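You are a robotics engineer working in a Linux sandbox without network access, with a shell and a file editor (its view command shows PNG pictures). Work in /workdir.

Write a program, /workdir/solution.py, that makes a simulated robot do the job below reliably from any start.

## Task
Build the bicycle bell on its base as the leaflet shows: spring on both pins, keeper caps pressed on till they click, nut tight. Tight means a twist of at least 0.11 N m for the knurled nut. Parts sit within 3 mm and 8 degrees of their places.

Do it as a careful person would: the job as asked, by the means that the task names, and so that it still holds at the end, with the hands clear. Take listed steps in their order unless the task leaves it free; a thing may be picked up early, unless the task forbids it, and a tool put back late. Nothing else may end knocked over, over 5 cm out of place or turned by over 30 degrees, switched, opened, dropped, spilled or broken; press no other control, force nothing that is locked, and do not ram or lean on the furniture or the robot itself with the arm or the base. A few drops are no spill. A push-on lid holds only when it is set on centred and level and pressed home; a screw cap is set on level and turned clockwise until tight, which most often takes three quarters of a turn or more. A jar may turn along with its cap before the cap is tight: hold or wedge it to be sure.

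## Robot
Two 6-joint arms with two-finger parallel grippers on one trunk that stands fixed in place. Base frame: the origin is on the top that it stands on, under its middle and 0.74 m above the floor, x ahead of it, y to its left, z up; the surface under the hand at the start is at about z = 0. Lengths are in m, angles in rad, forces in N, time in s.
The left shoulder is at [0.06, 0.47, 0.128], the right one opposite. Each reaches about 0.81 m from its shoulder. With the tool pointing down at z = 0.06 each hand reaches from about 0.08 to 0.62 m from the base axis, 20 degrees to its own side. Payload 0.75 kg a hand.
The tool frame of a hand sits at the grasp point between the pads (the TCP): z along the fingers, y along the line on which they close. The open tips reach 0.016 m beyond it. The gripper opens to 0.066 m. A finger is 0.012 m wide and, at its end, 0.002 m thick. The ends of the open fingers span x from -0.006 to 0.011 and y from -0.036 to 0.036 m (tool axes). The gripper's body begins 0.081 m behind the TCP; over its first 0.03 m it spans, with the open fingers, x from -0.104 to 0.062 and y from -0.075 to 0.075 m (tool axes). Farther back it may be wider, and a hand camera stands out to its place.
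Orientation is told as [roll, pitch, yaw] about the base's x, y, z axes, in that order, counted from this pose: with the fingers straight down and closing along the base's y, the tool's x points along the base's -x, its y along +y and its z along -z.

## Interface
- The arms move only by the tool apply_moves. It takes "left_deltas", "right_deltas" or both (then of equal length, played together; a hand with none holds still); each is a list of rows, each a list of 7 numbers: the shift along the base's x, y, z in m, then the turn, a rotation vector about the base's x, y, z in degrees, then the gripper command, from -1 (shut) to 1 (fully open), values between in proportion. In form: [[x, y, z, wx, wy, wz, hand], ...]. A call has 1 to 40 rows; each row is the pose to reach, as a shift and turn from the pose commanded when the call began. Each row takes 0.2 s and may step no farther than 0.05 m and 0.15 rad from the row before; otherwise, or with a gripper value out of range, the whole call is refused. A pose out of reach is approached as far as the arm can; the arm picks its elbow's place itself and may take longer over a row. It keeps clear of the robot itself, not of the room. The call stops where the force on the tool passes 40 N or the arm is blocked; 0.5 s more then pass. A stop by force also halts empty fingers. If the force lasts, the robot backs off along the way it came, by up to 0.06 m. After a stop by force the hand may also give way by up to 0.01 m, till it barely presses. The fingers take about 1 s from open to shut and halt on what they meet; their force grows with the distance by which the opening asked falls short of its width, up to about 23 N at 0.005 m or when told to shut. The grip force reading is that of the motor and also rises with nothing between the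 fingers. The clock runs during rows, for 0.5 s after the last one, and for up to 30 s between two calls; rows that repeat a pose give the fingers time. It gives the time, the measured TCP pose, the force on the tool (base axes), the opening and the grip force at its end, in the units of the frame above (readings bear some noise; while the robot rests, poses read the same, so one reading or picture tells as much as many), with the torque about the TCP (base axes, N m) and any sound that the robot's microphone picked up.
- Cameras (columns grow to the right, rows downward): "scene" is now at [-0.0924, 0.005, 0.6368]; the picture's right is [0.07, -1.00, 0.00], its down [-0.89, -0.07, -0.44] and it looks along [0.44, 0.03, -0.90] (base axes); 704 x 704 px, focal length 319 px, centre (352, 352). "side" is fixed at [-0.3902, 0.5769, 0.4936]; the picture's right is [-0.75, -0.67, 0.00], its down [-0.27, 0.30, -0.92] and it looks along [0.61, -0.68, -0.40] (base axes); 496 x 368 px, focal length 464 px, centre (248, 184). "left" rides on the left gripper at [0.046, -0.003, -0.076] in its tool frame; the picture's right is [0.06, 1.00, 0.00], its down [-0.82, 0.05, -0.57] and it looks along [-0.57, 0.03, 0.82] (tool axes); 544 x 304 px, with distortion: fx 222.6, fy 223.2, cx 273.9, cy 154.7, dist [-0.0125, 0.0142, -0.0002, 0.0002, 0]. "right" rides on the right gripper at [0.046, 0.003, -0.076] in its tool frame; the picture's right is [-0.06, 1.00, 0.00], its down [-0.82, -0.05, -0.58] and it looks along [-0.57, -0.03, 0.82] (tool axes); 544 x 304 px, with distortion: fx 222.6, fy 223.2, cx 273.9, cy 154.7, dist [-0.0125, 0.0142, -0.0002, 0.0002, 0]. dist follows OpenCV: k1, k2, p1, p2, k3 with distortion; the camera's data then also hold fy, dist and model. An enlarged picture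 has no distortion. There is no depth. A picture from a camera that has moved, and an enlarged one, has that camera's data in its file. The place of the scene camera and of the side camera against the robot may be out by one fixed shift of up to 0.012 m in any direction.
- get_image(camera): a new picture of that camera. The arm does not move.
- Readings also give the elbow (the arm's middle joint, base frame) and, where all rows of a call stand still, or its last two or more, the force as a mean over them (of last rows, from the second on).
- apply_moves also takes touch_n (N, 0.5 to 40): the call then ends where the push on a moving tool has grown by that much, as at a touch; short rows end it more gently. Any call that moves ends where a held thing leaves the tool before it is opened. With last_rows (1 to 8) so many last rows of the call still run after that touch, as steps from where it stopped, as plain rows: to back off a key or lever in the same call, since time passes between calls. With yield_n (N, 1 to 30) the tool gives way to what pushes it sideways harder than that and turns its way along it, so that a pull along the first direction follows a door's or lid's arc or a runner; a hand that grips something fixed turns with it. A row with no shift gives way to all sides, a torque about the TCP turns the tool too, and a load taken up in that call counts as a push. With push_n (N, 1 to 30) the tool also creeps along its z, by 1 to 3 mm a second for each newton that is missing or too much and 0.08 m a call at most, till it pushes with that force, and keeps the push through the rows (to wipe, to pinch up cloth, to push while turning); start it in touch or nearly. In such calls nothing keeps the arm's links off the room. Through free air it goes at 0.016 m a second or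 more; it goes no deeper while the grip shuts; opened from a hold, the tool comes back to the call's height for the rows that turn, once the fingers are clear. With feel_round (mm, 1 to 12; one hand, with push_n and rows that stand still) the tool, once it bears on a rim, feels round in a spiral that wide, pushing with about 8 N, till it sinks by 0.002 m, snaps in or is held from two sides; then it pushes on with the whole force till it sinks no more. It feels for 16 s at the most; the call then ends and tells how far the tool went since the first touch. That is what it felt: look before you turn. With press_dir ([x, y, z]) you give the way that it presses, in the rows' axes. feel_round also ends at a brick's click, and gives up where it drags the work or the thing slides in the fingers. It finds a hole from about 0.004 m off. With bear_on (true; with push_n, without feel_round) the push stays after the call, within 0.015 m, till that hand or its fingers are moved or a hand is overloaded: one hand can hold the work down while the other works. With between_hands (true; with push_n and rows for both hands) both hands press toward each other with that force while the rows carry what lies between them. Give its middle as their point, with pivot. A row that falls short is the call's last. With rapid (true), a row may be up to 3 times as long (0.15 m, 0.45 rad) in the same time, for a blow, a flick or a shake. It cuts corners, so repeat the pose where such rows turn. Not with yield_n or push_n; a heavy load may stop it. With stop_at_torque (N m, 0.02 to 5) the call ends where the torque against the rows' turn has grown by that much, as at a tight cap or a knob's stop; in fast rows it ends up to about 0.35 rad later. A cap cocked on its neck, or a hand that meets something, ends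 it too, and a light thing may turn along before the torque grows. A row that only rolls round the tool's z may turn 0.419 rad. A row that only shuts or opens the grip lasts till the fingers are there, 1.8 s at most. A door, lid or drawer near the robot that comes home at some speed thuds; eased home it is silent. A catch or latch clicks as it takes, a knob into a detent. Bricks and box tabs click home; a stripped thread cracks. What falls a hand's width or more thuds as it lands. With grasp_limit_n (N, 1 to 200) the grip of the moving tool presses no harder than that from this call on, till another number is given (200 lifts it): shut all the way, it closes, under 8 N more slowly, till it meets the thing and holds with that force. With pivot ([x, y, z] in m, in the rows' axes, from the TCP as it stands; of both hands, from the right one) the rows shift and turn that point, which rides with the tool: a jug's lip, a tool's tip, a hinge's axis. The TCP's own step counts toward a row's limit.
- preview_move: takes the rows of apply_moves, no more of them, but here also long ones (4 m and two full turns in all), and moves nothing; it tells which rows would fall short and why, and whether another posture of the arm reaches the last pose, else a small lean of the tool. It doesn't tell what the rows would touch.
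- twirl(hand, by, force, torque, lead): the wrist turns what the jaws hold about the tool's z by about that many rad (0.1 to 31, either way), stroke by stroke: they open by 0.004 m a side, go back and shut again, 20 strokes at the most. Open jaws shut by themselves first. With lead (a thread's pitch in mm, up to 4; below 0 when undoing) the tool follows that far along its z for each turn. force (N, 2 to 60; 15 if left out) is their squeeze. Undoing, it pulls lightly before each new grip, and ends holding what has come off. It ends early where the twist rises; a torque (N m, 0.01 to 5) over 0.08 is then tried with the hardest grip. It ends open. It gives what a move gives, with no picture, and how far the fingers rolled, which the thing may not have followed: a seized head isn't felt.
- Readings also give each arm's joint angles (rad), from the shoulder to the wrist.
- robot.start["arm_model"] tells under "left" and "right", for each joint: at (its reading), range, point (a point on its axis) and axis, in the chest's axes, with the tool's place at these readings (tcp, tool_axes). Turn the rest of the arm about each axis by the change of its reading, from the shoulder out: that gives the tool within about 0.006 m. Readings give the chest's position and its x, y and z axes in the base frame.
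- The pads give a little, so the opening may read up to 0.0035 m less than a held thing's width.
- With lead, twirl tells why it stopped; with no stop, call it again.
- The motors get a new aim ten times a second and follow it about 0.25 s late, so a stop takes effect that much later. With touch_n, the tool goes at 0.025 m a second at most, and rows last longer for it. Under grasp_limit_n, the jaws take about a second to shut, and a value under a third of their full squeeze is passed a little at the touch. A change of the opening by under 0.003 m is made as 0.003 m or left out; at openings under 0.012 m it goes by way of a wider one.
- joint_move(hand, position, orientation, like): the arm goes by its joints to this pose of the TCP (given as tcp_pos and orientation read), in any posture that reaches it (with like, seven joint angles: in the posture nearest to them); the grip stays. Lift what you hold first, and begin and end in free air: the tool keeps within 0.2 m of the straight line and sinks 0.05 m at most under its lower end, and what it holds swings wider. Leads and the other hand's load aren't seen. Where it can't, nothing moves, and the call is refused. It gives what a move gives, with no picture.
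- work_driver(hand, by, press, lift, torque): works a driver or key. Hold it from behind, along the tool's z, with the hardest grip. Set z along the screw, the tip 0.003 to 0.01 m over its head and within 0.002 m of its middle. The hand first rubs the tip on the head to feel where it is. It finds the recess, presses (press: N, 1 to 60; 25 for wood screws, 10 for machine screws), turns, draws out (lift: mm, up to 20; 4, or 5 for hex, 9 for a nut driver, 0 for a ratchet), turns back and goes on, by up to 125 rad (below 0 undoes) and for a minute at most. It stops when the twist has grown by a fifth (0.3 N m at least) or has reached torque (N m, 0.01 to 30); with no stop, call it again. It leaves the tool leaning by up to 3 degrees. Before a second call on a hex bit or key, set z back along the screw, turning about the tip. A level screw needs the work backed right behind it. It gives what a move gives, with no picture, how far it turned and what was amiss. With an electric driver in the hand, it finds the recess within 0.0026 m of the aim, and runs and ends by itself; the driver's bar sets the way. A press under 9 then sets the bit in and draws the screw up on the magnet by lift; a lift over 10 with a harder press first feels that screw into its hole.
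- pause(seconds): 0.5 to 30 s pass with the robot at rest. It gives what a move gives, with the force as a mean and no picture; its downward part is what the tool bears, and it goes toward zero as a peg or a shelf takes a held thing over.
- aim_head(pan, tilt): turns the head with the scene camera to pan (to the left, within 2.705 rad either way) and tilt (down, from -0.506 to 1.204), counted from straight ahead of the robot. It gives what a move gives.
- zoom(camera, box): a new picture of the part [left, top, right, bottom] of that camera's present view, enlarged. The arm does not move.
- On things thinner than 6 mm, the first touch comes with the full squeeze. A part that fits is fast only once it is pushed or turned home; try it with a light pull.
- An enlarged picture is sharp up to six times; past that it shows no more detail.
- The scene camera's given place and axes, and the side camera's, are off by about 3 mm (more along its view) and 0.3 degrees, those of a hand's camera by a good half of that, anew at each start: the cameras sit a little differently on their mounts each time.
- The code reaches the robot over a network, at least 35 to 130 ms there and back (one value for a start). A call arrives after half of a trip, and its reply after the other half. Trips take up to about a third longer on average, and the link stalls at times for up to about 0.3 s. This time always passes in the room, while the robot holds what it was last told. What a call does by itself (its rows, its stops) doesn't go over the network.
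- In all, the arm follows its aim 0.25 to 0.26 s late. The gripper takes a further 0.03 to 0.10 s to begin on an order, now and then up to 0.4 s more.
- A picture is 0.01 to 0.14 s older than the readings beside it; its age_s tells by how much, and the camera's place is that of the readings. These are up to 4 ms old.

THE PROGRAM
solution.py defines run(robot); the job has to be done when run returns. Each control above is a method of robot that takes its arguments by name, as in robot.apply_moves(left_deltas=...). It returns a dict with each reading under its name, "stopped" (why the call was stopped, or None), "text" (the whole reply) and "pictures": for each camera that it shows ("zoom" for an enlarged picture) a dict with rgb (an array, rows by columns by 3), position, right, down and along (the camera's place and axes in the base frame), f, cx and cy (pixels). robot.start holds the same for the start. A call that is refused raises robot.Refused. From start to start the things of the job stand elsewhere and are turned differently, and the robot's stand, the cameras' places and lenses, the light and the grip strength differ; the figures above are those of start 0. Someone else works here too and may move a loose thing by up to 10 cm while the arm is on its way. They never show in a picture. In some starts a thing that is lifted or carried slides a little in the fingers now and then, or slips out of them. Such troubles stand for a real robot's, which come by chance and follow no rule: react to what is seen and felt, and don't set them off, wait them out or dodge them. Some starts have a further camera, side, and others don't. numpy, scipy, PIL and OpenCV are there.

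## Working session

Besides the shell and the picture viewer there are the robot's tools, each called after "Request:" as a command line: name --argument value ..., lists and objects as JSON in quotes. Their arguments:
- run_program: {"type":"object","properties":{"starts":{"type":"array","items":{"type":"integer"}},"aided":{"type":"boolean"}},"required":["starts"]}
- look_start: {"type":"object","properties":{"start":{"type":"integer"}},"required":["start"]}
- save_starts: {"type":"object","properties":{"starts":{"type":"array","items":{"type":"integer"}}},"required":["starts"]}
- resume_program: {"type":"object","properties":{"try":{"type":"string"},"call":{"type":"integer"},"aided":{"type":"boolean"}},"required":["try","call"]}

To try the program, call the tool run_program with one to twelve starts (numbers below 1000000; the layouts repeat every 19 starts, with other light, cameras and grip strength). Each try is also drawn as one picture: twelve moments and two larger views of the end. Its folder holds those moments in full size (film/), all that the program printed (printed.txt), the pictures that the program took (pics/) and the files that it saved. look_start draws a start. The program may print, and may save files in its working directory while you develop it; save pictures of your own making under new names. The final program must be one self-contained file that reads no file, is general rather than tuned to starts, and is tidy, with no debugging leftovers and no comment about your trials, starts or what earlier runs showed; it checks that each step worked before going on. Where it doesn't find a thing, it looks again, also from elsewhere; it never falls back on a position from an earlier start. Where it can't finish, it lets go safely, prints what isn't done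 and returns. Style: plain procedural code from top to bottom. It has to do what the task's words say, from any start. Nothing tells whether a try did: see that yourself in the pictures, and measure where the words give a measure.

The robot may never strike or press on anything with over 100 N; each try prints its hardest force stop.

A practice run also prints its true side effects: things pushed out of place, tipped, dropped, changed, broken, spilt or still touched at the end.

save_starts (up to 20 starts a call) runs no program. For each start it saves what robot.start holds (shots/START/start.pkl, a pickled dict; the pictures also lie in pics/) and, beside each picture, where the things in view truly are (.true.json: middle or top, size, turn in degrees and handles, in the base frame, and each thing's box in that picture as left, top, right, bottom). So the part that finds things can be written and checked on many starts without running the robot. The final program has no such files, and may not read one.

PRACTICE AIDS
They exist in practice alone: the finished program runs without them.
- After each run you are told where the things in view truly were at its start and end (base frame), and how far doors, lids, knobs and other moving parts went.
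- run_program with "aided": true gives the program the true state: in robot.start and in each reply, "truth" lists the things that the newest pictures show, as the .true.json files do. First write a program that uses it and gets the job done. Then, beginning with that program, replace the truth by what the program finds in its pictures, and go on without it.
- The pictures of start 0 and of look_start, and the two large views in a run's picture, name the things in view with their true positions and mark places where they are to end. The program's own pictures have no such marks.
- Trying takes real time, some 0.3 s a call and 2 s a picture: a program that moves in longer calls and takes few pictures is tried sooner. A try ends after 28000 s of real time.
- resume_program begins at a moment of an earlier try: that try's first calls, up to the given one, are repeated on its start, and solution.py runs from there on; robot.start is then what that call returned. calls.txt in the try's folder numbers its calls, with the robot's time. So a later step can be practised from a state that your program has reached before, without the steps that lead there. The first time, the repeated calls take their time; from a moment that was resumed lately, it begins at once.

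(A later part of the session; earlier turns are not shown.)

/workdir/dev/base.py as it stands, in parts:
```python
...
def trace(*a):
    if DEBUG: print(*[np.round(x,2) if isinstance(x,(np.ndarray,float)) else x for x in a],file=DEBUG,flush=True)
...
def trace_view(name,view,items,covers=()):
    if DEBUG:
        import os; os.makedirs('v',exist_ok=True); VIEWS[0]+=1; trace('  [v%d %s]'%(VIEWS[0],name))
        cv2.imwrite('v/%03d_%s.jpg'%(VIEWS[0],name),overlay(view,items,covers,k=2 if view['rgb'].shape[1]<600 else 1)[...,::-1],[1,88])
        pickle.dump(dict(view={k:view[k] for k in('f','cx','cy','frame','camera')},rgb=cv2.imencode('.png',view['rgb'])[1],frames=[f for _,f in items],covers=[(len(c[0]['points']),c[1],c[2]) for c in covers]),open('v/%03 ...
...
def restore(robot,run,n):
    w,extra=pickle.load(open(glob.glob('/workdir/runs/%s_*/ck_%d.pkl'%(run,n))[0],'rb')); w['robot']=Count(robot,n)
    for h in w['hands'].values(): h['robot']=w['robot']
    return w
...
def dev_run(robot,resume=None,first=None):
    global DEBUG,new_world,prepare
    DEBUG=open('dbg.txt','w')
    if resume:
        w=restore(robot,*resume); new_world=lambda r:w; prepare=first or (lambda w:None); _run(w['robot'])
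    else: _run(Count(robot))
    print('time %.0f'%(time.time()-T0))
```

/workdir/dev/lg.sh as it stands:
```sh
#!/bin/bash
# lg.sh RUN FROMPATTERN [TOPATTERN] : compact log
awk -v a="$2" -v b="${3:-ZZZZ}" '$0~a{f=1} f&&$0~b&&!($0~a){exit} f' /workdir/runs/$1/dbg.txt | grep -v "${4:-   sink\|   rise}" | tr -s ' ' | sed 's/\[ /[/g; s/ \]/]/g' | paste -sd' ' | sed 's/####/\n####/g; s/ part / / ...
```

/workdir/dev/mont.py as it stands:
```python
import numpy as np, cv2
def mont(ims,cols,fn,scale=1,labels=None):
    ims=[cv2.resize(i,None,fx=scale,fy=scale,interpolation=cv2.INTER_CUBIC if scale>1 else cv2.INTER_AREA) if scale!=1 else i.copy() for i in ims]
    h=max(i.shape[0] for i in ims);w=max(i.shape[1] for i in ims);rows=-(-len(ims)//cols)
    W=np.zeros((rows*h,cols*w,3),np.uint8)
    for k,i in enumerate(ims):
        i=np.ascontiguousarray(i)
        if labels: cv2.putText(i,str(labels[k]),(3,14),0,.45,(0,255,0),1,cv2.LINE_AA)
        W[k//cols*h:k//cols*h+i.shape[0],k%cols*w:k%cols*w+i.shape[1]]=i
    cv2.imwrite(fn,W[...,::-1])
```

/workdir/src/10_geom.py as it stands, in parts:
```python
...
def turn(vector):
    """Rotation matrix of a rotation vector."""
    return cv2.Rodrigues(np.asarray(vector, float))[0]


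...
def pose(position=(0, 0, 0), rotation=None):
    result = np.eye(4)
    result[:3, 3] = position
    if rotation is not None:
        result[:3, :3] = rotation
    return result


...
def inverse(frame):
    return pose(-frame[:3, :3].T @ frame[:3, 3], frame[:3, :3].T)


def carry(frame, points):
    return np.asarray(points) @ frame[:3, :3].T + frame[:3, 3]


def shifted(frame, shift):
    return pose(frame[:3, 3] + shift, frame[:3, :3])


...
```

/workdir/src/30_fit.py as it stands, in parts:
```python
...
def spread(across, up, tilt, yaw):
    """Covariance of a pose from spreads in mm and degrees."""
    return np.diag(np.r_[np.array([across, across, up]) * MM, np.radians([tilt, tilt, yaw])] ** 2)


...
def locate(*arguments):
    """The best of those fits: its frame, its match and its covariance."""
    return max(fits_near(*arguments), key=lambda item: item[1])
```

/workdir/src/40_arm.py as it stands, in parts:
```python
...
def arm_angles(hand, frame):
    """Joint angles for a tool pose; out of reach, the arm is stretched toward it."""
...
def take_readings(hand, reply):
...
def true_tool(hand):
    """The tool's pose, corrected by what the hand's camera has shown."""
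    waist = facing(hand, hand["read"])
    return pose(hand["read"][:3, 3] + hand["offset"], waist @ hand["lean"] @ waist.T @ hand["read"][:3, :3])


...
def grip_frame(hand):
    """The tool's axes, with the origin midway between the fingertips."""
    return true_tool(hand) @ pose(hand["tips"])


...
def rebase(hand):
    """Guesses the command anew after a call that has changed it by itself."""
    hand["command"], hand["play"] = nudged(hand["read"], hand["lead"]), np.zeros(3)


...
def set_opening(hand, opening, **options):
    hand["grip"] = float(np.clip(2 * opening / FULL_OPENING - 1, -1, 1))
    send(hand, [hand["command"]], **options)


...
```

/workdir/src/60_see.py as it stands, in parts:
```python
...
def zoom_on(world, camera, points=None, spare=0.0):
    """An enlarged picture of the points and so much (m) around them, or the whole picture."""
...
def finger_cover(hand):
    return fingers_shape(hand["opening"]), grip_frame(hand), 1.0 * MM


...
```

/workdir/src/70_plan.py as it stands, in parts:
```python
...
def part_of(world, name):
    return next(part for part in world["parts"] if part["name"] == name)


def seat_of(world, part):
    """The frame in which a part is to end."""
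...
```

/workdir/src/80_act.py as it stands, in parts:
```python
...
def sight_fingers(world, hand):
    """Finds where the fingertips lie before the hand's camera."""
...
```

```bash
cd /workdir; dev/lg.sh 018_start13 "checkpoint 9[0-9][0-9] nut" ZZZ | cut -c1-5000 | head -20; echo; grep -n "checkpoint" runs/018_start13/dbg.txt runs/018_start16/dbg.txt | cut -c1-100
```

```text
#### checkpoint 973 nut t=1008 == relay nut 2.09 left 24.0 travel left 0 0.02 3.0 [20.31 34.35] v228 nut 0.0 [-12.46 5.47 0.31 0. 0. 0.] MISHAP nut it was not at its place 
#### checkpoint 979 nut t=1013 travel left 0 0.02 28.74 [68.74 125.44] board 3.57 0.51 board 3.98 0.57 board 3.37 0.11 board 2.88 0.06 board 2.86 0.07 v229 identify nut scene [-61.59 510.76 9.75] 80.3 0.01 v230 identify nut scene [-58.96 420.5 9.16] 7.97 0.08 v231 identify nut scene [-52.4 -421.19 7.14] 10.74 0.08 v232 identify nut scene [-60.55 -514.2 7.8] 91.32 0.03 travel left 0 0.02 3.0 [125.74 37.59] v233 travel left 0.04 0.04 3.0 [50.35 28.12] v234 v235 identify nut left [-45.64 -394.63 4.34] 163.45 0.16 travel left 0 0.02 3.0 [29.4 124.86] travel right 0 0.02 16.84 [116.6 56.84] v236 v237 identify nut right [199.17 258.6 20.38] 81.74 0.22 v238 identify nut right [296.06 282.91 43.32] 3.34 0.38 v239 identify nut right [285.57 361.35 14.06] 7.21 0.21 travel right 0 0.02 31.88 [71.88 121.67] travel left 0 0.02 20.84 [126.36 60.84] v240 v241 identify nut left [297.18 329.01 36.58] 178.19 0.36 == relay nut 5.49 left 128.0 travel left 0.04 0.04 3.0 [66.69 35.48] v242 nut 0.0 [4.58 -1.91 -0.25 0. 0. 0.] MISHAP nut it was not at its place 
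#### checkpoint 1025 nut t=1068 travel left 0 0.02 30.59 [70.59 122.13] board 3.57 0.5 board 3.98 0.56 board 3.37 0.12 board 2.88 0.06 board 2.86 0.07 v243 identify nut scene [-51.12 511.68 8.25] 88.31 0.02 v244 identify nut scene [-54.28 421.3 10.04] 3.49 0.08 v245 identify nut scene [-57.26 -420.47 8.28] 9.35 0.08 v246 identify nut scene [-50.63 -509.48 7.05] 93.1 0.02 travel left 0 0.02 3.0 [123.55 36.61] v247 v248 identify nut left [330.33 247.83 9.93] 91.95 0.1 travel left 0.04 0.04 3.0 [49.32 26.65] v249 v250 identify nut left [259.27 19.84 17.08] 87.66 0.22 v251 identify nut left [-41.98 -392.76 6.83] 8.35 0.11 v252 identify nut left [257.28 -35.21 11.01] 90.38 0.22 travel left 0 0.02 3.0 [28.42 122.19] travel right 0 0.02 16.84 [116.59 56.84] v253 v254 identify nut right [200.34 256.74 18.89] 80.62 0.22 v255 identify nut right [296.44 285.93 41.98] 3.9 0.4 v256 identify nut right [283.63 349.77 14.05] 90.27 0.2 travel right 0 0.02 33.45 [73.45 121.67] travel left 0 0.02 21.42 [122.07 61.42] v257 v258 identify nut left [300.75 332.69 37.35] 178.06 0.35 == relay nut 5.49 left 128.0 travel left 0.04 0.04 3.0 [72.29 35.3] v259 nut 0.0 [-9.61 1.17 0.93 0. 0. 0.] MISHAP nut it was not at its place 
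#### checkpoint 1073 nut t=1129 travel left 0 0.02 36.01 [76.01 123.06] board 3.55 0.5 board 3.98 0.57 board 3.36 0.12 board 2.88 0.04 board 2.86 0.06 v260 identify nut scene [-57.45 508.43 7.49] 94.26 0.01 v261 identify nut scene [-60.72 423.83 5.84] 0.75 0.07 v262 identify nut scene [-52.64 -421.27 7.07] 9.27 0.07 v263 identify nut scene [-54.14 -513.97 7.9] 89.42 0.01 travel left 0 0.02 3.0 [123.85 37.38] v264 v265 identify nut left [327.09 247.16 17.04] 92.48 0.09 v266 identify nut left [328.97 242.93 15.45] 92.5 0.09 travel left 0.04 0.04 3.0 [48.5 26.76] v267 v268 identify nut left [258.39 19.51 15.96] 83.53 0.44 v269 identify nut left [-48.94 -402.24 2.76] 10.61 0.11 travel left 0 0.02 3.0 [31.63 123.05] travel right 0.2 0.2 -0.61 [116.34 23.] v270 v271 identify nut right [252.32 12.22 8.23] 1.81 0.14 MISHAP nut what was taken for it is something else 
#### checkpoint 1111 nut t=1178 travel right 0 0.02 3.0 [41.42 121.67] board 3.55 0.51 board 3.98 0.57 board 3.37 0.11 board 2.88 0.05 board 2.86 0.07 v272 identify nut scene [-53.55 507.57 7.83] 88.57 0.01 v273 identify nut scene [-60.34 423.83 5.82] 0.67 0.08 v274 identify nut scene [-59.11 -421.14 7.36] 9.07 0.08 v275 identify nut scene [-52.93 -510.59 7.59] 90.32 0.02 travel left 0 0.02 3.0 [123.97 37.38] v276 v277 identify nut left [327.18 248.84 15.29] 91.69 0.09 travel left 0.04 0.04 3.0 [50.51 26.76] v278 v279 identify nut left [-62.01 -421.25 -7.54] 19.48 0.2 travel left 0 0.02 3.0 [29.65 123.05] travel right 0 0.02 16.84 [116.59 56.84] v280 v281 identify nut right [214.81 250.55 25.93] 83.0 0.25 v282 identify nut right [279.98 355.02 16.88] 7.74 0.19 travel right 0 0.02 7.62 [69.55 47.62] v283 v284 identify nut right [165.3 -235.38 -2.17] 1.46 0.37 v285 identify nut right [422.51 84.24 -0.71] 85.67 0.19 v286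 identify nut right [182.24 -174.77 -2.03] 1.45 0.37 v287 identify nut right [215.17 192.7 35.44] 1.16 0.31 v288 identify nut right [208.54 303.08 13.04] 91.38 0.21 travel right 0 0.02 5.57 [63.58 63.65] v289 v290 identify nut right [148.35 -205.14 -6.56] 179.21 0.47 MISHAP nut no hand can take it 
#### checkpoint 1160 nut t=1244 MISHAP nut no hand can take it 
#### checkpoint 1163 nut t=1245 MISHAP nut no hand can take it travel right 0 0.02 64.06 [122.96 121.67]

runs/018_start13/dbg.txt:44:#### checkpoint 39 lever t=48
runs/018_start13/dbg.txt:133:#### checkpoint 106 spring t=102
runs/018_start13/dbg.txt:230:#### checkpoint 178 gear t=152
runs/018_start13/dbg.txt:325:#### checkpoint 253 rotor t=208
runs/018_start13/dbg.txt:548:#### checkpoint 427 rotor t=350
runs/018_start13/dbg.txt:651:#### checkpoint 511 first ring t=412
runs/018_start13/dbg.txt:754:#### checkpoint 589 second ring t=483
runs/018_start13/dbg.txt:856:#### checkpoint 667 first cap t=554
runs/018_start13/dbg.txt:959:#### checkpoint 746 second cap t=622
runs/018_start13/dbg.txt:1058:#### checkpoint 818 dome t=682
runs/018_start13/dbg.txt:1151:#### checkpoint 897 nut t=750
runs/018_start13/dbg.txt:1230:#### checkpoint 958 twirl t=807
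runs/018_start13/dbg.txt:1252:#### checkpoint 973 nut t=1008
runs/018_start13/dbg.txt:1261:#### checkpoint 979 nut t=1013
runs/018_start13/dbg.txt:1307:#### checkpoint 1025 nut t=1068
runs/018_start13/dbg.txt:1359:#### checkpoint 1073 nut t=1129
runs/018_start13/dbg.txt:1398:#### checkpoint 1111 nut t=1178
runs/018_start13/dbg.txt:1450:#### checkpoint 1160 nut t=1244
runs/018_start13/dbg.txt:1455:#### checkpoint 1163 nut t=1245
runs/018_start16/dbg.txt:47:#### checkpoint 40 lever t=45
runs/018_start16/dbg.txt:141:#### checkpoint 113 spring t=102
runs/018_start16/dbg.txt:236:#### checkpoint 183 gear t=145
runs/018_start16/dbg.txt:327:#### checkpoint 253 rotor t=193
runs/018_start16/dbg.txt:433:#### checkpoint 340 first ring t=271
runs/018_start16/dbg.txt:530:#### checkpoint 412 second ring t=326
runs/018_start16/dbg.txt:627:#### checkpoint 484 first cap t=383
runs/018_start16/dbg.txt:727:#### checkpoint 558 second cap t=435
runs/018_start16/dbg.txt:826:#### checkpoint 630 dome t=492
runs/018_start16/dbg.txt:926:#### checkpoint 713 nut t=543
runs/018_start16/dbg.txt:1004:#### checkpoint 772 twirl t=583
runs/018_start16/dbg.txt:1029:#### checkpoint 790 nut t=630
runs/018_start16/dbg.txt:1067:#### checkpoint 824 nut t=656
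runs/018_start16/dbg.txt:1114:#### checkpoint 871 nut t=699
runs/018_start16/dbg.txt:1141:#### checkpoint 899 nut t=733
runs/018_start16/dbg.txt:1184:#### checkpoint 937 nut t=773
runs/018_start16/dbg.txt:1229:#### checkpoint 975 nut t=818
runs/018_start16/dbg.txt:1260:#### checkpoint 1005 nut t=850
```

```bash
cd /workdir; grep -n "twirl" runs/018_start13/calls.txt runs/018_start16/calls.txt | head; cat runs/018_start13/printed.txt | head -40; ls runs/018_start13 | head -30; du -sh runs; df -h /workdir | tail -1
```

```text
runs/018_start13/calls.txt:959:959 1037.2 s twirl
runs/018_start13/calls.txt:961:961 1100.8 s twirl
runs/018_start13/calls.txt:963:963 1175.8 s twirl
runs/018_start13/calls.txt:965:965 1257.6 s twirl
runs/018_start16/calls.txt:773:773 747.8 s twirl
Trouble with the rotor: it does not go onto its pin
Trouble with the nut: stopped in row 1 (left hand): the held thing left the tool; the commanded pose is now the measured one
Trouble with the nut: it was not at its place
Trouble with the nut: it was not at its place
Trouble with the nut: it was not at its place
Trouble with the nut: what was taken for it is something else
Trouble with the nut: no hand can take it
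Trouble with the nut: no hand can take it
Trouble with the nut: no hand can take it
Stopped: the nut could not be fitted
Not fitted: nut
time 1252
calls.txt
ck_1025.pkl
ck_106.pkl
ck_1073.pkl
ck_1111.pkl
ck_1160.pkl
ck_1163.pkl
ck_178.pkl
ck_253.pkl
ck_39.pkl
ck_427.pkl
ck_511.pkl
ck_589.pkl
ck_667.pkl
ck_746.pkl
ck_818.pkl
ck_897.pkl
ck_958.pkl
ck_973.pkl
ck_979.pkl
dbg.txt
film
film.png
pics
printed.txt
solution.py
v
2.4G	runs
/dev/vda        252G  3.9G   78G   5% /
```

```bash
cd /workdir; sed -n 1215,1253p runs/018_start13/dbg.txt | cut -c1-400; echo ------; sed -n 995,1029p runs/018_start16/dbg.txt | cut -c1-400
```

```text
   sink 1.5 [ 0.1  -0.02  0.18] [ 0.6  -0.02  0.05]
  [v221 nut]
  part nut 0.36 [-0.15  0.18  0.02 -0.34  0.89 -1.22]
  [v222 fixed]
  fixed 0.69 [-0.34 -0.01  0.18 -0.    0.    0.  ] [-4.38  4.79  2.05] [-5.87  0.71  1.72]
  [v223 fixed]
  fixed 0.7 [ 0.   -0.03  0.01 -0.   -0.    0.  ] [-4.04  4.8   1.87] [-5.87  0.71  1.72]
  at [ 0.18  0.32 13.65 -0.94  0.91 -1.27]
   sink 2.7 [-0.29 -0.31 -6.18] [ 1.18 -0.84  1.24]
   sink 2.2 [ 0.64 -0.21 -3.27] [ 1.06 -0.88  1.31]
   sink 2.0 [ 0.14 -0.24 -2.89] [ 1.25 -0.85  1.35]
   sink 2.0 [-0.28 -0.12 -2.2 ] [ 1.38 -0.77  1.33]
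   sink 2.2 [-0.01  0.32 -0.7 ] [ 1.38 -0.77  1.33]
   press 3 1.8 [1.1, -5.3, 1.4]
  at [-0.66 -0.09  4.93 -1.67  0.72 -1.24]
#### checkpoint 958 twirl t=807
  REPLY None fingers rolled: 12.619 | strokes: 7
  [v224 twirl]
twirl None [ 2.74 -1.4   6.5  -0.49  5.28 60.49]
  REPLY None fingers rolled: 11.537 | strokes: 7
  [v225 twirl]
twirl None [ 3.87 -2.31  3.87 -0.32  5.48 63.1 ]
  REPLY None fingers rolled: 4.485 | strokes: 4
  [v226 twirl]
twirl None [  5.31  -5.85 -10.43  -0.38   3.03  38.  ]
  REPLY the grip shut on nothing fingers rolled: 4.503 | strokes: 4 | stopped: the grip shut on nothing
  [v227 twirl]
twirl the grip shut on nothing [  8.44  -7.64 -12.26  -0.39   3.02  47.52]
  seated True [  8.44  -7.64 -12.26  -0.39   3.02  47.52]
  open False [-0.94 -1.19  2.12]
   rise [-0.43  0.44  0.38] [ 0.14  0.1  -0.02] [-0.6, 1.5, -5.3]
  REPLY stopped in row 1 (left hand): the held thing left the tool; the commanded pose is now the measured one stopped in row 1 (left hand): the held thing left the tool; the commanded pose is now the measured one
MISHAP nut stopped in row 1 (left hand): the held thing left the tool; the commanded pose is now the measured one
   rise [ 0.78 -2.97  7.07] [-0.59 -0.23  0.16] [0.5, 1.1, -4.6]
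   rise [ 0.29 -1.06 12.27] [-0.59 -0.23  0.22] [-0.7, -0.6, -3.7]
   rise [ 0.18 -0.67 22.17] [-0.6  -0.23  0.16] [-0.4, 0.2, -3.9]
   rise [-0.12 -0.27 36.57] [-0.59 -0.23  0.16] [0.3, 0.1, -5.0]
#### checkpoint 973 nut t=1008
== relay nut 2.09 left 24.0
------
  [v190 fixed]
  fixed 0.71 [ 0.02  0.02 -0.03 -0.   -0.   -0.  ] [ 5.81 -4.03 -2.33] [-2.48  1.51  3.54]
  at [ 0.1  -0.61 13.22 -0.12  0.65 -0.79]
   sink 2.5 [ 0.72  0.44 -4.82] [ 0.12 -0.65  0.79]
   sink 2.0 [ 0.53  0.37 -2.02] [ 0.12 -0.65  0.79]
   sink 2.0 [-0.43  0.38 -2.  ] [-0.16 -0.56  0.89]
   sink 2.0 [ 0.14  0.05 -0.21] [-0.1  -0.58  0.78]
   press 3 3.8 [2.9, 6.6, 6.4]
  at [-0.05  0.06  2.39  0.43  0.47 -0.88]
#### checkpoint 772 twirl t=583
  REPLY the grip shut on nothing fingers rolled: 5.882 | strokes: 7 | stopped: the grip shut on nothing
  [v191 twirl]
twirl the grip shut on nothing [  -3.41    2.34   12.87   -0.42    1.29 -128.54]
  seated True [  -3.41    2.34   12.87   -0.42    1.29 -128.54]
  open True [ 0.23  0.12 -0.  ]
   rise [-0.01 -0.45  4.99] [-0.16  0.03  0.06] [-3.0, -7.1, -4.0]
   rise [-0.15 -0.13  8.7 ] [-0.1   0.14  0.06] [-3.6, -7.1, -3.7]
   rise [ 0.17  0.4  16.9 ] [0.01 0.09 0.17] [-3.8, -7.7, -3.9]
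   rise [ 0.5   0.86 31.41] [ 0.23 -0.04  0.17] [-3.8, -8.7, -4.0]
  [v192 fixed]
  fixed 0.59 [-2.09 -2.55 -0.48  0.02  0.05 -0.  ] [ 5.79 -4.05 -2.3 ] [-2.48  1.51  3.54]
  [v193 fixed]
  fixed 0.69 [0.06 0.01 0.09 0.   0.   0.  ] [ 7.8  -1.46 -1.82] [-2.53  1.51  3.54]
  [v194 nut]
  part nut 0.42 [ 3.88  0.54 -7.76 -0.22  0.29 -1.72]
  TRUTH bell yaw -89.8 lever [0.211, 0.02] z[0.078, 0.095] y-89 t0; spring [0.201, -0.011] z[0.078, 0.085] y-96 t0; gear [0.24, -0.01] z[0.078, 0.087] y-179 t0; rotor [0.22, -0.01] z[0.078, 0.104] y-89 t0; ring [0.219, 0.011] z[0.092, 0.095] y-90 t0; ring [0.221, -0.031] z[0.092, 0.095] y-68 t0; dome [0.22, -0.011] z[0.088, 0.123] y-125 t0; cap [0.22, 0.011] z[0.096, 0.104] y-74 t0; cap [0.221, -0
  sits nut [-0.08  1.86  5.11] 0 1.18
MISHAP nut it does not sit at its place
   rise [0.3  0.89 1.01] [ 0.29 -0.01 -0.  ] [-3.7, -9.5, -4.2]
   rise [0.4  0.99 3.31] [ 0.29 -0.01 -0.  ] [-2.7, -8.1, -4.1]
   rise [0.31 0.55 5.51] [ 0.16 -0.03 -0.  ] [-2.4, -9.1, -4.5]
   rise [0.41 0.15 9.71] [ 0.16 -0.03 -0.  ] [-3.5, -9.3, -4.6]
   rise [ 0.12 -0.35 18.61] [ 0.16 -0.03 -0.12] [-3.7, -9.7, -4.8]
   rise [-0.07 -1.09 35.21] [ 0.35 -0.11 -0.01] [-4.5, -12.2, -5.5]
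#### checkpoint 790 nut t=630
```

```bash
cd /workdir; ls runs/018_start13/v | grep -i "twirl"; cat dev/vm.py; python dev/vm.py 018_start13 "[221,222,223,224,225,226,227,228]" 3 400 2>&1 | tail -3
```

```text
224_twirl.jpg
225_twirl.jpg
226_twirl.jpg
227_twirl.jpg
import sys,glob,cv2
sys.path.insert(0,'/workdir/dev')
from mont import mont
d=glob.glob('/workdir/runs/%s*'%sys.argv[1])[0]; ids=eval(sys.argv[2]); ims=[];L=[]
cols=int(sys.argv[3]) if len(sys.argv)>3 else 3; H=int(sys.argv[4]) if len(sys.argv)>4 else 420
for i in ids:
    f=glob.glob(d+'/v/%03d_*.jpg'%i)
    if not f: continue
    im=cv2.imread(f[0])[...,::-1]; k=min(H/im.shape[0],1.3*H/im.shape[1]); ims.append(cv2.resize(im,None,fx=k,fy=k,interpolation=cv2.INTER_AREA)); L.append(f[0].split('/')[-1][:-4]+' %dx%d'%im.shape[1::-1])
mont(ims,cols,'/tmp/m.png',labels=L)
```

View /tmp/m.png

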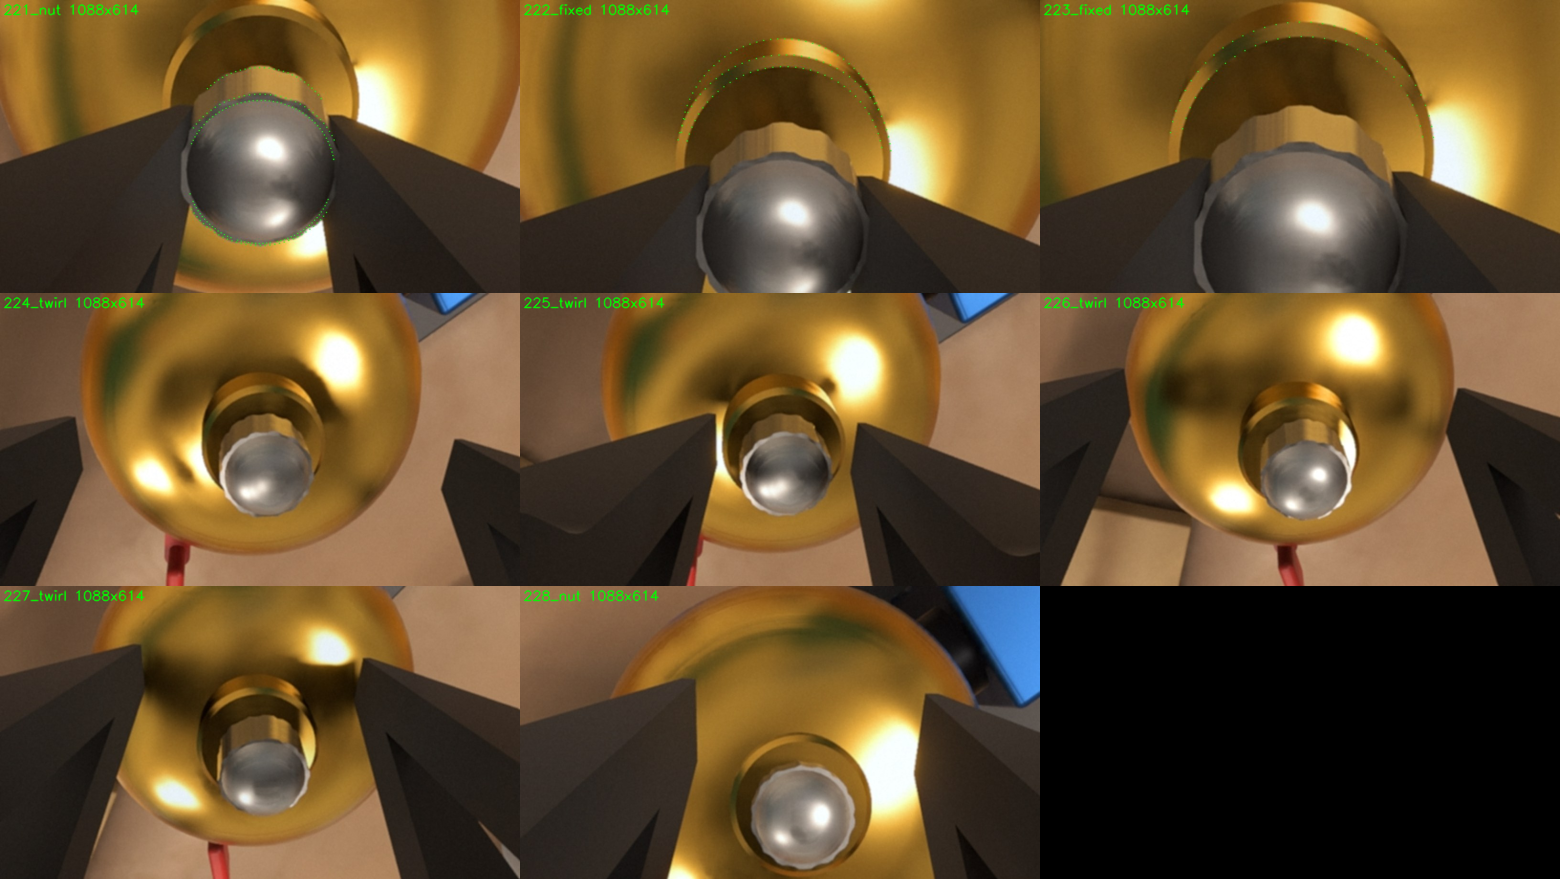

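```bash
cd /workdir; grep -h "^fingers" runs/018_start*/dbg.txt; python - <<'E'
import pickle,numpy as np
s=pickle.load(open('shots/0/start.pkl','rb'))
print(s['arm_model']['left']['range'], s['arm_model']['left']['at'])
print(s['text'][:1500])
E
python - <<'E'
exec(open('/workdir/dev/base.py').read())
for r,n in (('018_start13',958),('018_start16',772)):
    w,_=pickle.load(open('/workdir/runs/%s/ck_%d.pkl'%(r,n),'rb'))
    for h in w['hands'].values():
        if h['held']: print(h['name'],h['hold'],h['tips'],h['reply']['text'])
E
```

```text
fingers 0.78 [ 4.83  0.5  17.32]
fingers 0.79 [ 2.92  0.07 16.92]
fingers 0.8 [ 3.11 -0.09 19.3 ]
fingers 0.75 [ 2.81 -0.79 17.7 ]
fingers 0.8 [ 3.77 -1.01 17.2 ]
fingers 0.75 [ 3.07 -1.58 17.42]
fingers 0.78 [ 3.77 -1.   13.75]
fingers 0.74 [ 5.4  -0.84 17.79]
fingers 0.76 [ 3.99 -2.   16.99]
fingers 0.78 [ 4.24 -2.44 19.28]
fingers 0.78 [ 3.19  0.98 16.1 ]
fingers 0.77 [ 4.89 -1.06 17.26]
[[-3.05433, 3.05433], [-1.81514, 1.22173], [0.0, 0.0], [0.03491, 3.10669], [-3.05433, 3.05433], [-1.8326, 2.19911], [-3.05433, 3.05433]] [0.85626, 0.00035, 0.0, 1.33971, 0.00052, 1.81322, 0.85469]
clock: 0.0
left_tcp_pos: [0.2891, 0.206, 0.2968]
left_orientation: [0.009, 0.007, -0.002]
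left_ft_force: [0.7, -0.6, 0.8]
left_ft_torque: [0.0, -0.01, 0.01]
left_gripper_width: 0.0659
left_gripper_force: 0.0
left_joint angles: [0.857, 0.0, 0.0, 1.34, 0.0, 1.813, 0.855]
left_elbow: [0.0991, 0.4251, 0.428]
right_tcp_pos: [0.2893, -0.028, 0.2705]
right_orientation: [-0.005, 0.004, 0.0]
right_ft_force: [-0.3, 0.8, 1.1]
right_ft_torque: [0.02, -0.02, 0.03]
right_gripper_width: 0.0659
right_gripper_force: 0.1
right_joint angles: [1.093, 0.723, 0.0, 0.298, 0.0, 2.126, 1.091]
right_elbow: [0.1721, -0.2541, 0.3131]
chest position: [0.0001, 0.0001, 0.1279]
chest axes: [[1.0, -0.0002, 0.0], [0.0002, 1.0, 0.0], [0.0, 0.0, 1.0]]
head pan, tilt: [0.073, 1.11]
left [[ 0.997  0.028  0.07  -0.   ]
 [ 0.028 -1.    -0.005 -0.   ]
 [ 0.07   0.007 -0.998  0.001]
 [ 0.     0.     0.     1.   ]] [0.005 0.    0.017] clock: 967.2
left_tcp_pos: [0.2226, 0.0394, 0.1435]
left_orientation: [-0.091, 0.054, 1.32]
left_ft_force: [1.1, -5.3, 1.4]
left_mean force: [1.5, -5.07, 5.61]
left_ft_torque: [0.17, 0.13, 0.01]
left_gripper_width: 0.0143
left_gripper_force: 26.3
left_joint angles: [1.229, 0.302, 0.0, 1.45, -0.047, 1.293, 2.56]
left_elbow: [0.109, 0.332, 0.397]
right_tcp_pos: [0.2616, -0.4773, 0.2457]
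right_orientation: [0.024, 0.026, 0.077]
right_ft_force: [1.1, -0.2, 0.3]
right_mean force: [1.05, 0.04, 0.13]
right_ft_torque: [-0.01, 0.05, -0.03]
right_gripper_width: 0.0655
right_gripper_force: 0.1
right_joint angles: [-0.056, -0.499, 0.0, 1.986, 0.021, 1.686, -0.133]
right_elbow: [-0.0311, -0.4653, 0.4201]
left joints allow a turn about the tool's z of: [5.585, -0.349]
chest position: [0.0001, 0.0001, 0.128]
chest axes: [[1.0, 0.0, 0.0], [0.0, 1.0, 0.0], [0.0, 0.0, 1.0]]
head pan, tilt: [0.0, 1.15]
right [[ 0.98  -0.2    0.008 -0.001]
 [-0.2   -0.98   0.005 -0.   ]
 [ 0.007 -0.006 -1.     0.003]
 [ 0.     0.     0.     1.   ]] [ 0.003 -0.001  0.018] clock: 678.1
left_tcp_pos: [0.2683, 0.4832, 0.2446]
left_orientation: [-0.065, 0.026, 0.115]
left_ft_force: [-0.2, -0.3, 0.2]
left_mean force: [0.29, -0.16, 0.14]
left_ft_torque: [-0.02, 0.01, -0.01]
left_gripper_width: 0.0659
left_gripper_force: 0.1
left_joint angles: [-0.124, -0.478, 0.0, 1.976, 0.065, 1.672, -0.003]
left_elbow: [-0.0248, 0.459, 0.4219]
right_tcp_pos: [0.2173, -0.0049, 0.1493]
right_orientation: [0.059, -0.022, 1.19]
right_ft_force: [2.9, 6.6, 6.4]
right_mean force: [3.31, 8.04, 6.24]
right_ft_torque: [-0.23, 0.03, -0.04]
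right_gripper_width: 0.014
right_gripper_force: 32.9
right_joint angles: [1.22, 0.461, 0.0, 1.182, 0.059, 1.475, 0.024]
right_elbow: [0.124, -0.2941, 0.37]
right joints allow a turn about the tool's z of: [2.967, -2.967]
chest position: [-0.0001, -0.0, 0.1279]
chest axes: [[1.0, 0.0, 0.0], [0.0, 1.0, 0.0], [0.0, 0.0, 1.0]]
head pan, tilt: [0.0, 1.15]
```

```bash
cd /workdir; for s in 2 13 16 18 6 3; do echo "== $s"; grep -n "TRUTH\|checkpoint\|MISHAP\|askew" runs/018_start$s/dbg.txt | sed -E 's/.*TRUTH bell yaw ([-0-9.]*).*rotor [^;]* y([-0-9]*) t([0-9]*).*/   T bell \1 rotor y\2 t\3/; s/.*TRUTH bell yaw ([-0-9.]*) .*/   T/' | cut -c1-90 | sed 's/#### checkpoint//' | paste -sd' ' | tr -s ' '| cut -c1-1500; done
```

```text
== 2
47: 45 lever t=55 T 136: askew 0.78 137: 113 spring t=103 T 233: 184 gear t=150 T 324: 254 rotor t=197 T bell -89.9 rotor y91 t0 538: 423 first ring t=325 T bell -89.9 rotor y91 t2 634: 494 second ring t=385 T bell -89.9 rotor y91 t0 738: 574 first cap t=454 T bell -89.9 rotor y90 t0 859: 669 second cap t=529 T bell -89.9 rotor y105 t0 971: askew 11.61 972: 754 dome t=605 T bell -89.9 rotor y105 t0 1059: 827 nut t=666 1078:MISHAP nut it was not at its place 1083: 848 nut t=686 1116:MISHAP nut it was not at its place 1124: 888 nut t=724 1152:MISHAP nut it was not at its place 1158: 924 nut t=759 1191:MISHAP nut it was not at its place 1199: 965 nut t=803 1228:MISHAP nut it was not at its place 1236: 1004 nut t=844 1265:MISHAP nut it was not at its place 1273: 1042 nut t=887 1300:MISHAP nut it was not at its place 1307: 1077 nut t=924 1335:MISHAP nut it was not at its place
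== 13
44: 39 lever t=48 T 132: askew 0.93 133: 106 spring t=102 T 230: 178 gear t=152 T 325: 253 rotor t=208 519:MISHAP rotor it does not go onto its pin 548: 427 rotor t=350 T bell -90.6 rotor y91 t0 651: 511 first ring t=412 T bell -90.6 rotor y95 t2 754: 589 second ring t=483 T bell -90.6 rotor y95 t0 856: 667 first cap t=554 T bell -90.6 rotor y98 t0 959: 746 second cap t=622 T bell -90.6 rotor y108 t0 1057: askew 13.73 1058: 818 dome t=682 T bell -90.6 rotor y108 t0 1151: 897 nut t=750 1230: 958 twirl t=807 1247:MISHAP nut stopped in row 1 (left hand): the held thing left the tool; the commanded 1252: 973 nut t=1008 1257:MISHAP nut it was not at its place 1261: 979 nut t=1013 1300:MISHAP nut it was not at its place 1307: 1025 nut t=1068 1352:MISHAP nut it was not at its place 1359: 1073 nut t=1129 1391:MISHAP nut what was taken for it is something else 1398: 1111 nut t=1178 1444:MISHAP nut no hand can take it 1450: 1160 nut t=1244 1451:MISHAP nut no hand can take it 1455: 1163 nut t=1245 1456:MISHAP nut no hand can take it
== 16
47: 40 lever t=45 T 140: askew 1.63 141: 113 spring t=102 T 236: 183 gear t=145 T 327: 253 rotor t=193 T bell -89.8 rotor y-88 t0 433: 340 first ring t=271 T bell -89.8 rotor y-88 t2 530: 412 second ring t=326 T bell -89.8 rotor y-88 t0 627: 484 first cap t=383 T bell -89.8 rotor y-90 t0 727: 558 second cap t=435 T bell -89.8 rotor y-89 t0 825: askew 0.2 826: 630 dome t=492 T bell -89.8 rotor y-89 t0 926: 713 nut t=543 1004: 772 twirl t=583 T bell -89.8 rotor y-89 t0 1022:MISHAP nut it does not sit at its place 1029: 790 nut t=630 1062:MISHAP nut stopped in row 2 (right hand): the held thing left the tool; the commanded 1067: 824 nut t=656 1109:MISHAP nut it has left the fingers 1114: 871 nut t=699 1135:MISHAP nut what was taken for it is something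 else 1141: 899 nut t=733 1178:MISHAP nut it was not at its place 1184: 937 nut t=773 1223:MISHAP nut it was not at its place 1229: 975 nut t=818 1252:MISHAP nut no hand can take it 1260: 1005 nut t=850 1261:MISHAP nut no hand can take it
== 18
43: 38 lever t=46 T 129: askew 1.62 130: 103 spring t=94 T 220: 169 gear t=141 T 308: 236 rotor t=188 T bell -90.3 rotor y-91 t0 408: 319 first ring t=267 T bell -90.3 rotor y-90 t0 503: 389 second ring t=324 T bell -90.3 rotor y-90 t0 601: 463 first cap t=396 T bell -90.3 rotor y-89 t0 699: 535 second cap t=448 T bell -90.3 rotor y-91 t0 800:MISHAP second cap it does not sit at its place 804: 614 second cap t=522 T bell -90.3 rotor y-95 t0 911:MISHAP second cap it does not sit at its place 914: 698 second cap t=606 T bell -90.3 rotor y-101 t0 1018:MISHAP second cap it does not sit at its place 1021: 779 second cap t=690 T bell -90.3 rotor y-109 t0 1128:MISHAP second cap it does not sit at its place 1131: 863 second cap t=779 T bell -90.3 rotor y-167 t23 1240:MISHAP second cap it does not sit at its place 1243: 950 second cap t=893 1252:MISHAP second cap it was not at its place 1256: 959 second cap t=899 1284:MISHAP second cap no hand can take it 1290: 994 second cap t=941 1291:MISHAP second cap no hand can take it
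== 6
39: 37 lever t=44 T 125: askew 1.48 126: 102 spring t=95 T 222: 173 gear t=142 T 314: 244 rotor t=190 T bell -90.1 rotor y-90 t0 412: 322 first ring t=255 T bell -90.1 rotor y-89 t1 511: 397 second ring t=327 T bell -90.1 rotor y-90 t0 608: 469 first cap t=391 T bell -90.1 rotor y-82 t0 710: 547 second cap t=456 T bell -90.1 rotor y-90 t0 816:MISHAP second cap it does not sit at its place 821: 632 second cap t=534 869:MISHAP second cap it was not found 875: 701 second cap t=617 925:MISHAP second cap it was not found 932: 772 second cap t=700 982:MISHAP second cap it was not found 988: 842 second cap t=789 1018:MISHAP second cap what was taken for it is something else 1024: 883 second cap t=840 1078:MISHAP second cap it was not found 1084: 956 second cap t=941 1138:MISHAP second cap what was taken for it is something else 1146: 1026 second cap t=1022 1200:MISHAP second cap it was not found
== 3
43: 38 lever t=43 T 130: askew 0.0 131: 104 spring t=93 T 226: 175 gear t=147 T 314: 242 rotor t=195 T bell -90.3 rotor y-91 t0 412: 319 first ring t=253 T bell -90.3 rotor y-91 t1 511: 395 second ring t=325 T bell -90.3 rotor y-91 t0 611: 470 first cap t=387 T bell -90.3 rotor y-99 t2 719:MISHAP first cap it does not sit at its place 724: 558 first cap t=479 745:MISHAP first cap what was taken for it is something else 751: 588 first cap t=530 776:MISHAP first cap what was taken for it is something else 782: 621 first cap t=581 801:MISHAP first cap what was taken for it is something else 808: 650 first cap t=625 848:MISHAP first cap what was taken for it is something else 854: 694 first cap t=687 887:MISHAP first cap what was taken for it is something else 893: 735 first cap t=738 926:MISHAP first cap no hand can take it 932: 776 first cap t=791 933:MISHAP first cap no hand can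 take it
```

```bash
cd /workdir; cat > dev/x1.py <<'E'
def roll(hand, angle, **options):
    n = max(1, math.ceil(abs(angle) / 0.4))
    axis = hand["command"][:3, 2]
    rows = [[0, 0, 0, *np.degrees(axis * angle * (i + 1) / n), hand["grip"]] for i in range(n)]
    reply = hand["robot"].apply_moves(**{hand["name"] + "_deltas": rows}, **options)
    take_readings(hand, reply)
    if reply["stopped"]: rebase(hand)
    else: hand["command"] = hand["command"] @ pose(rotation=turn([0, 0, angle]))
    return reply["stopped"]
def st(hand, tag):
    r=hand['reply']; n=hand['name']
    trace(tag, 'pos', hand['read'][:3,3]*1e3, 'q', np.array(r[n+'_joint angles']), 'F', r[n+'_ft_force'], 'T', r[n+'_ft_torque'], 'w %.1f'%(hand['opening']*1e3), r[n+'_gripper_force'], r['clock'])
def exp(w):
    hand=[h for h in w['hands'].values() if h['held']][0]; nut=hand['held']; dome=part_of(w,'dome')
    st(hand,'start')
    nut['frame']=grip_frame(hand)@hand['hold']; hand['held']=None
    set_opening(hand,0.034,grasp_limit_n=200); st(hand,'open')
    q=arm_angles(hand,hand['read'])[5]
    roll(hand, hand['sense']*(-2.6-q)); st(hand,'rolled')
    out=[]
    for k in range(7):
        seat=seat_of(w,dome)
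        view=zoom_on(w,hand['name'],carry(seat,w['crown']['points']),0.02)
        cov=[finger_cover(hand),(nut['shape'],shifted(seat_of(w,nut),4*MM*UP),2*MM)]
        seen,m,_=locate(dome['shape'],[seat],[view],spread(8,3,.05,.05),0.01,cov)
        seen,m2,_=locate(w['crown'],[seen],[view],spread(.7,.2,.05,.05),0.0015,cov)
        n0=shifted(seen@pose([0,0,.035]),4*MM*UP)
        ns,m3,_=locate(nut['shape'],[n0],[view],spread(.3,3,.05,.05),0.003,cov[:1])
        trace_view('x',view,[(w['crown'],seen),(nut['shape'],ns)],cov[:1])
        T=true_tool(hand)
        trace('crown in tool',carry(inverse(T),carry(seen,[0,0,.035]))*1e3,'world',carry(seen,[0,0,.035])*1e3,m,m2,'nut',(ns[:3,3]-carry(seen,[0,0,.035]))*1e3,m3)
        if k<6: roll(hand,hand['sense']*0.87); st(hand,'rolled')
    trace('tips',hand['tips']*1e3, 'sense', hand['sense'])
    sight_fingers(w,hand)
    raise SystemExit
E
cat > solution.py <<'E'
exec(open('/workdir/dev/base.py').read())
exec(open('/workdir/dev/x1.py').read())
def run(robot):
    try: dev_run(robot,resume=('018_start16'[:0]+'018',772),first=exp)
    except SystemExit: pass
E
python - <<'E'
import re
s=open('/workdir/dev/base.py').read()
s=s.replace("glob.glob('/workdir/runs/%s_*/ck_%d.pkl'%(run,n))[0]","glob.glob('/workdir/runs/%s*/ck_%d.pkl'%(run,n))[0]")
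open('/workdir/dev/base.py','w').write(s)
E
sed -i "s/'018_start16'\[:0\]+'018'/'018_start16'/" solution.py; cat solution.py
```

```text
exec(open('/workdir/dev/base.py').read())
exec(open('/workdir/dev/x1.py').read())
def run(robot):
    try: dev_run(robot,resume=('018_start16',772),first=exp)
    except SystemExit: pass
```

Request:
resume_program --try "018_start16" --call 772 --aided true

```text
start 16: the program ran to its end; ended at 689 s after 16 calls; force stops 0; side effects: none; picture: runs/019_start16/film.png
truly, at the start (base frame, m): thumb lever middle [0.246, 0.211, 0.032], turned -73.0 degrees; return spring middle [0.281, 0.12, 0.025], turned -73.0 degrees; step gear middle [0.159, 0.193, 0.027], turned -73.0 degrees; bell rotor middle [0.135, -0.067, 0.013], turned 154.0 degrees; striker ring middle [0.208, -0.17, 0.025], turned -78.0 degrees; striker ring middle [0.22, -0.224, 0.025], turned -78.0 degrees; bell dome middle [0.082, -0.146, 0.018], turned -90.0 degrees; keeper cap middle [0.231, -0.273, 0.024], turned -78.0 degrees; keeper cap middle [0.24, -0.317, 0.024], turned -78.0 degrees; knurled nut middle [0.187, -0.408, 0.007], turned 100.0 degrees; dome board middle [0.277, -0.227, 0.013], turned -78.0 degrees; gear board middle [0.223, 0.155, 0.016], turned -73.0 degrees; leaflet middle [0.551, -0.099, 0.133], turned -77.0 degrees
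truly, at the end (base frame, m): thumb lever middle [0.211, 0.02, 0.087], turned -89.0 degrees; return spring middle [0.201, -0.011, 0.081], turned -96.0 degrees; step gear middle [0.24, -0.01, 0.082], turned -179.0 degrees; bell rotor middle [0.22, -0.01, 0.091], turned -89.0 degrees; striker ring middle [0.219, 0.011, 0.093], turned -90.0 degrees; striker ring middle [0.221, -0.031, 0.093], turned -68.0 degrees; bell dome middle [0.22, -0.011, 0.106], turned -125.0 degrees; keeper cap middle [0.22, 0.011, 0.1], turned -74.0 degrees; keeper cap middle [0.221, -0.031, 0.1], turned -47.0 degrees; knurled nut middle [0.22, -0.01, 0.135], turned 139.0 degrees; gear board middle [0.223, 0.155, 0.016], turned -73.0 degrees; dome board middle [0.277, -0.227, 0.013], turned -78.0 degrees; leaflet middle [0.551, -0.099, 0.133], turned -77.0 degrees
```

```bash
cd /workdir; cat runs/019_start16/dbg.txt | cut -c1-260; python dev/vm.py 019_start16 "[1,2,3,4,5,6,7,8]" 3 400
```

```text
start pos [217.3  -4.9 149.3] q [1.22 0.46 0.   1.18 0.06 1.48 0.02] F [2.9, 6.6, 6.4] T [-0.23, 0.03, -0.04] w 14.0 32.9 678.1
open pos [217.1  -4.9 146.8] q [1.22 0.46 0.   1.19 0.06 1.47 0.02] F [2.6, 7.2, 2.6] T [-0.17, 0.07, 0.04] w 33.9 0.0 679.1
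rolled pos [216.7  -5.  139.6] q [ 1.23  0.46  0.    1.21  0.03  1.44 -2.57] F [4.0, 10.3, 1.7] T [-0.12, 0.05, -0.01] w 33.9 0.1 681.1
  [v1 x]
crown in tool [-3.34  0.87 15.39] world [220.72 -11.97 121.9 ] 0.53 0.61 nut [0.37 0.64 5.08] 0.55
rolled pos [215.1  -7.4 141.2] q [ 1.24  0.46  0.    1.21  0.03  1.46 -1.73] F [-2.1, -5.2, -3.9] T [0.14, 0.01, 0.0] w 33.9 0.0 682.4
  [v2 x]
crown in tool [-0.21 -1.08 15.93] world [220.95 -10.61 122.96] 0.58 0.78 nut [0.5  0.46 5.32] 0.55
rolled pos [214.2  -6.9 145.4] q [ 1.23  0.46  0.    1.2   0.04  1.47 -0.86] F [-1.5, -3.8, -2.3] T [-0.02, -0.01, 0.03] w 33.9 0.1 683.7
  [v3 x]
crown in tool [ 0.56 -2.31 20.31] world [222.21 -10.41 122.78] 0.6 0.75 nut [0.12 0.46 4.52] 0.48
rolled pos [214.9  -6.5 145.7] q [ 1.23  0.46  0.    1.2   0.06  1.47 -0.  ] F [-1.9, -4.7, -2.3] T [0.08, -0.05, 0.02] w 33.9 0.0 685.0
  [v4 x]
crown in tool [-0.56 -2.8  20.5 ] world [223.19 -10.95 122.86] 0.52 0.59 nut [0.12 0.42 4.89] 0.53
rolled pos [214.9  -4.5 142.6] q [1.22 0.46 0.   1.21 0.07 1.45 0.86] F [2.9, 9.1, 2.1] T [-0.17, 0.02, 0.01] w 33.9 0.1 686.3
  [v5 x]
crown in tool [-1.36 -4.51 16.5 ] world [223.34 -12.   123.71] 0.62 0.73 nut [-0.14  0.47  5.09] 0.53
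rolled pos [216.1  -4.7 138.1] q [1.22 0.46 0.   1.23 0.07 1.42 1.73] F [3.3, 10.8, 1.3] T [-0.12, 0.05, 0.03] w 33.9 0.0 687.6
  [v6 x]
crown in tool [-2.84 -3.67 12.56] world [222.57 -13.13 123.17] 0.59 0.73 nut [0.06 0.56 4.82] 0.56
rolled pos [217.   -5.8 138.2] q [1.23 0.45 0.   1.24 0.05 1.42 2.61] F [3.2, 10.6, 1.8] T [-0.1, 0.04, -0.03] w 33.9 0.1 688.9
  [v7 x]
crown in tool [-2.77 -2.19 12.77] world [221.3 -12.9 123.1] 0.49 0.6 nut [0.13 0.86 5.29] 0.56
tips [ 2.81 -0.79 17.7 ] sense 1.0
  [v8 fingers]
fingers 0.74 [ 2.84 -0.82 16.66]
```

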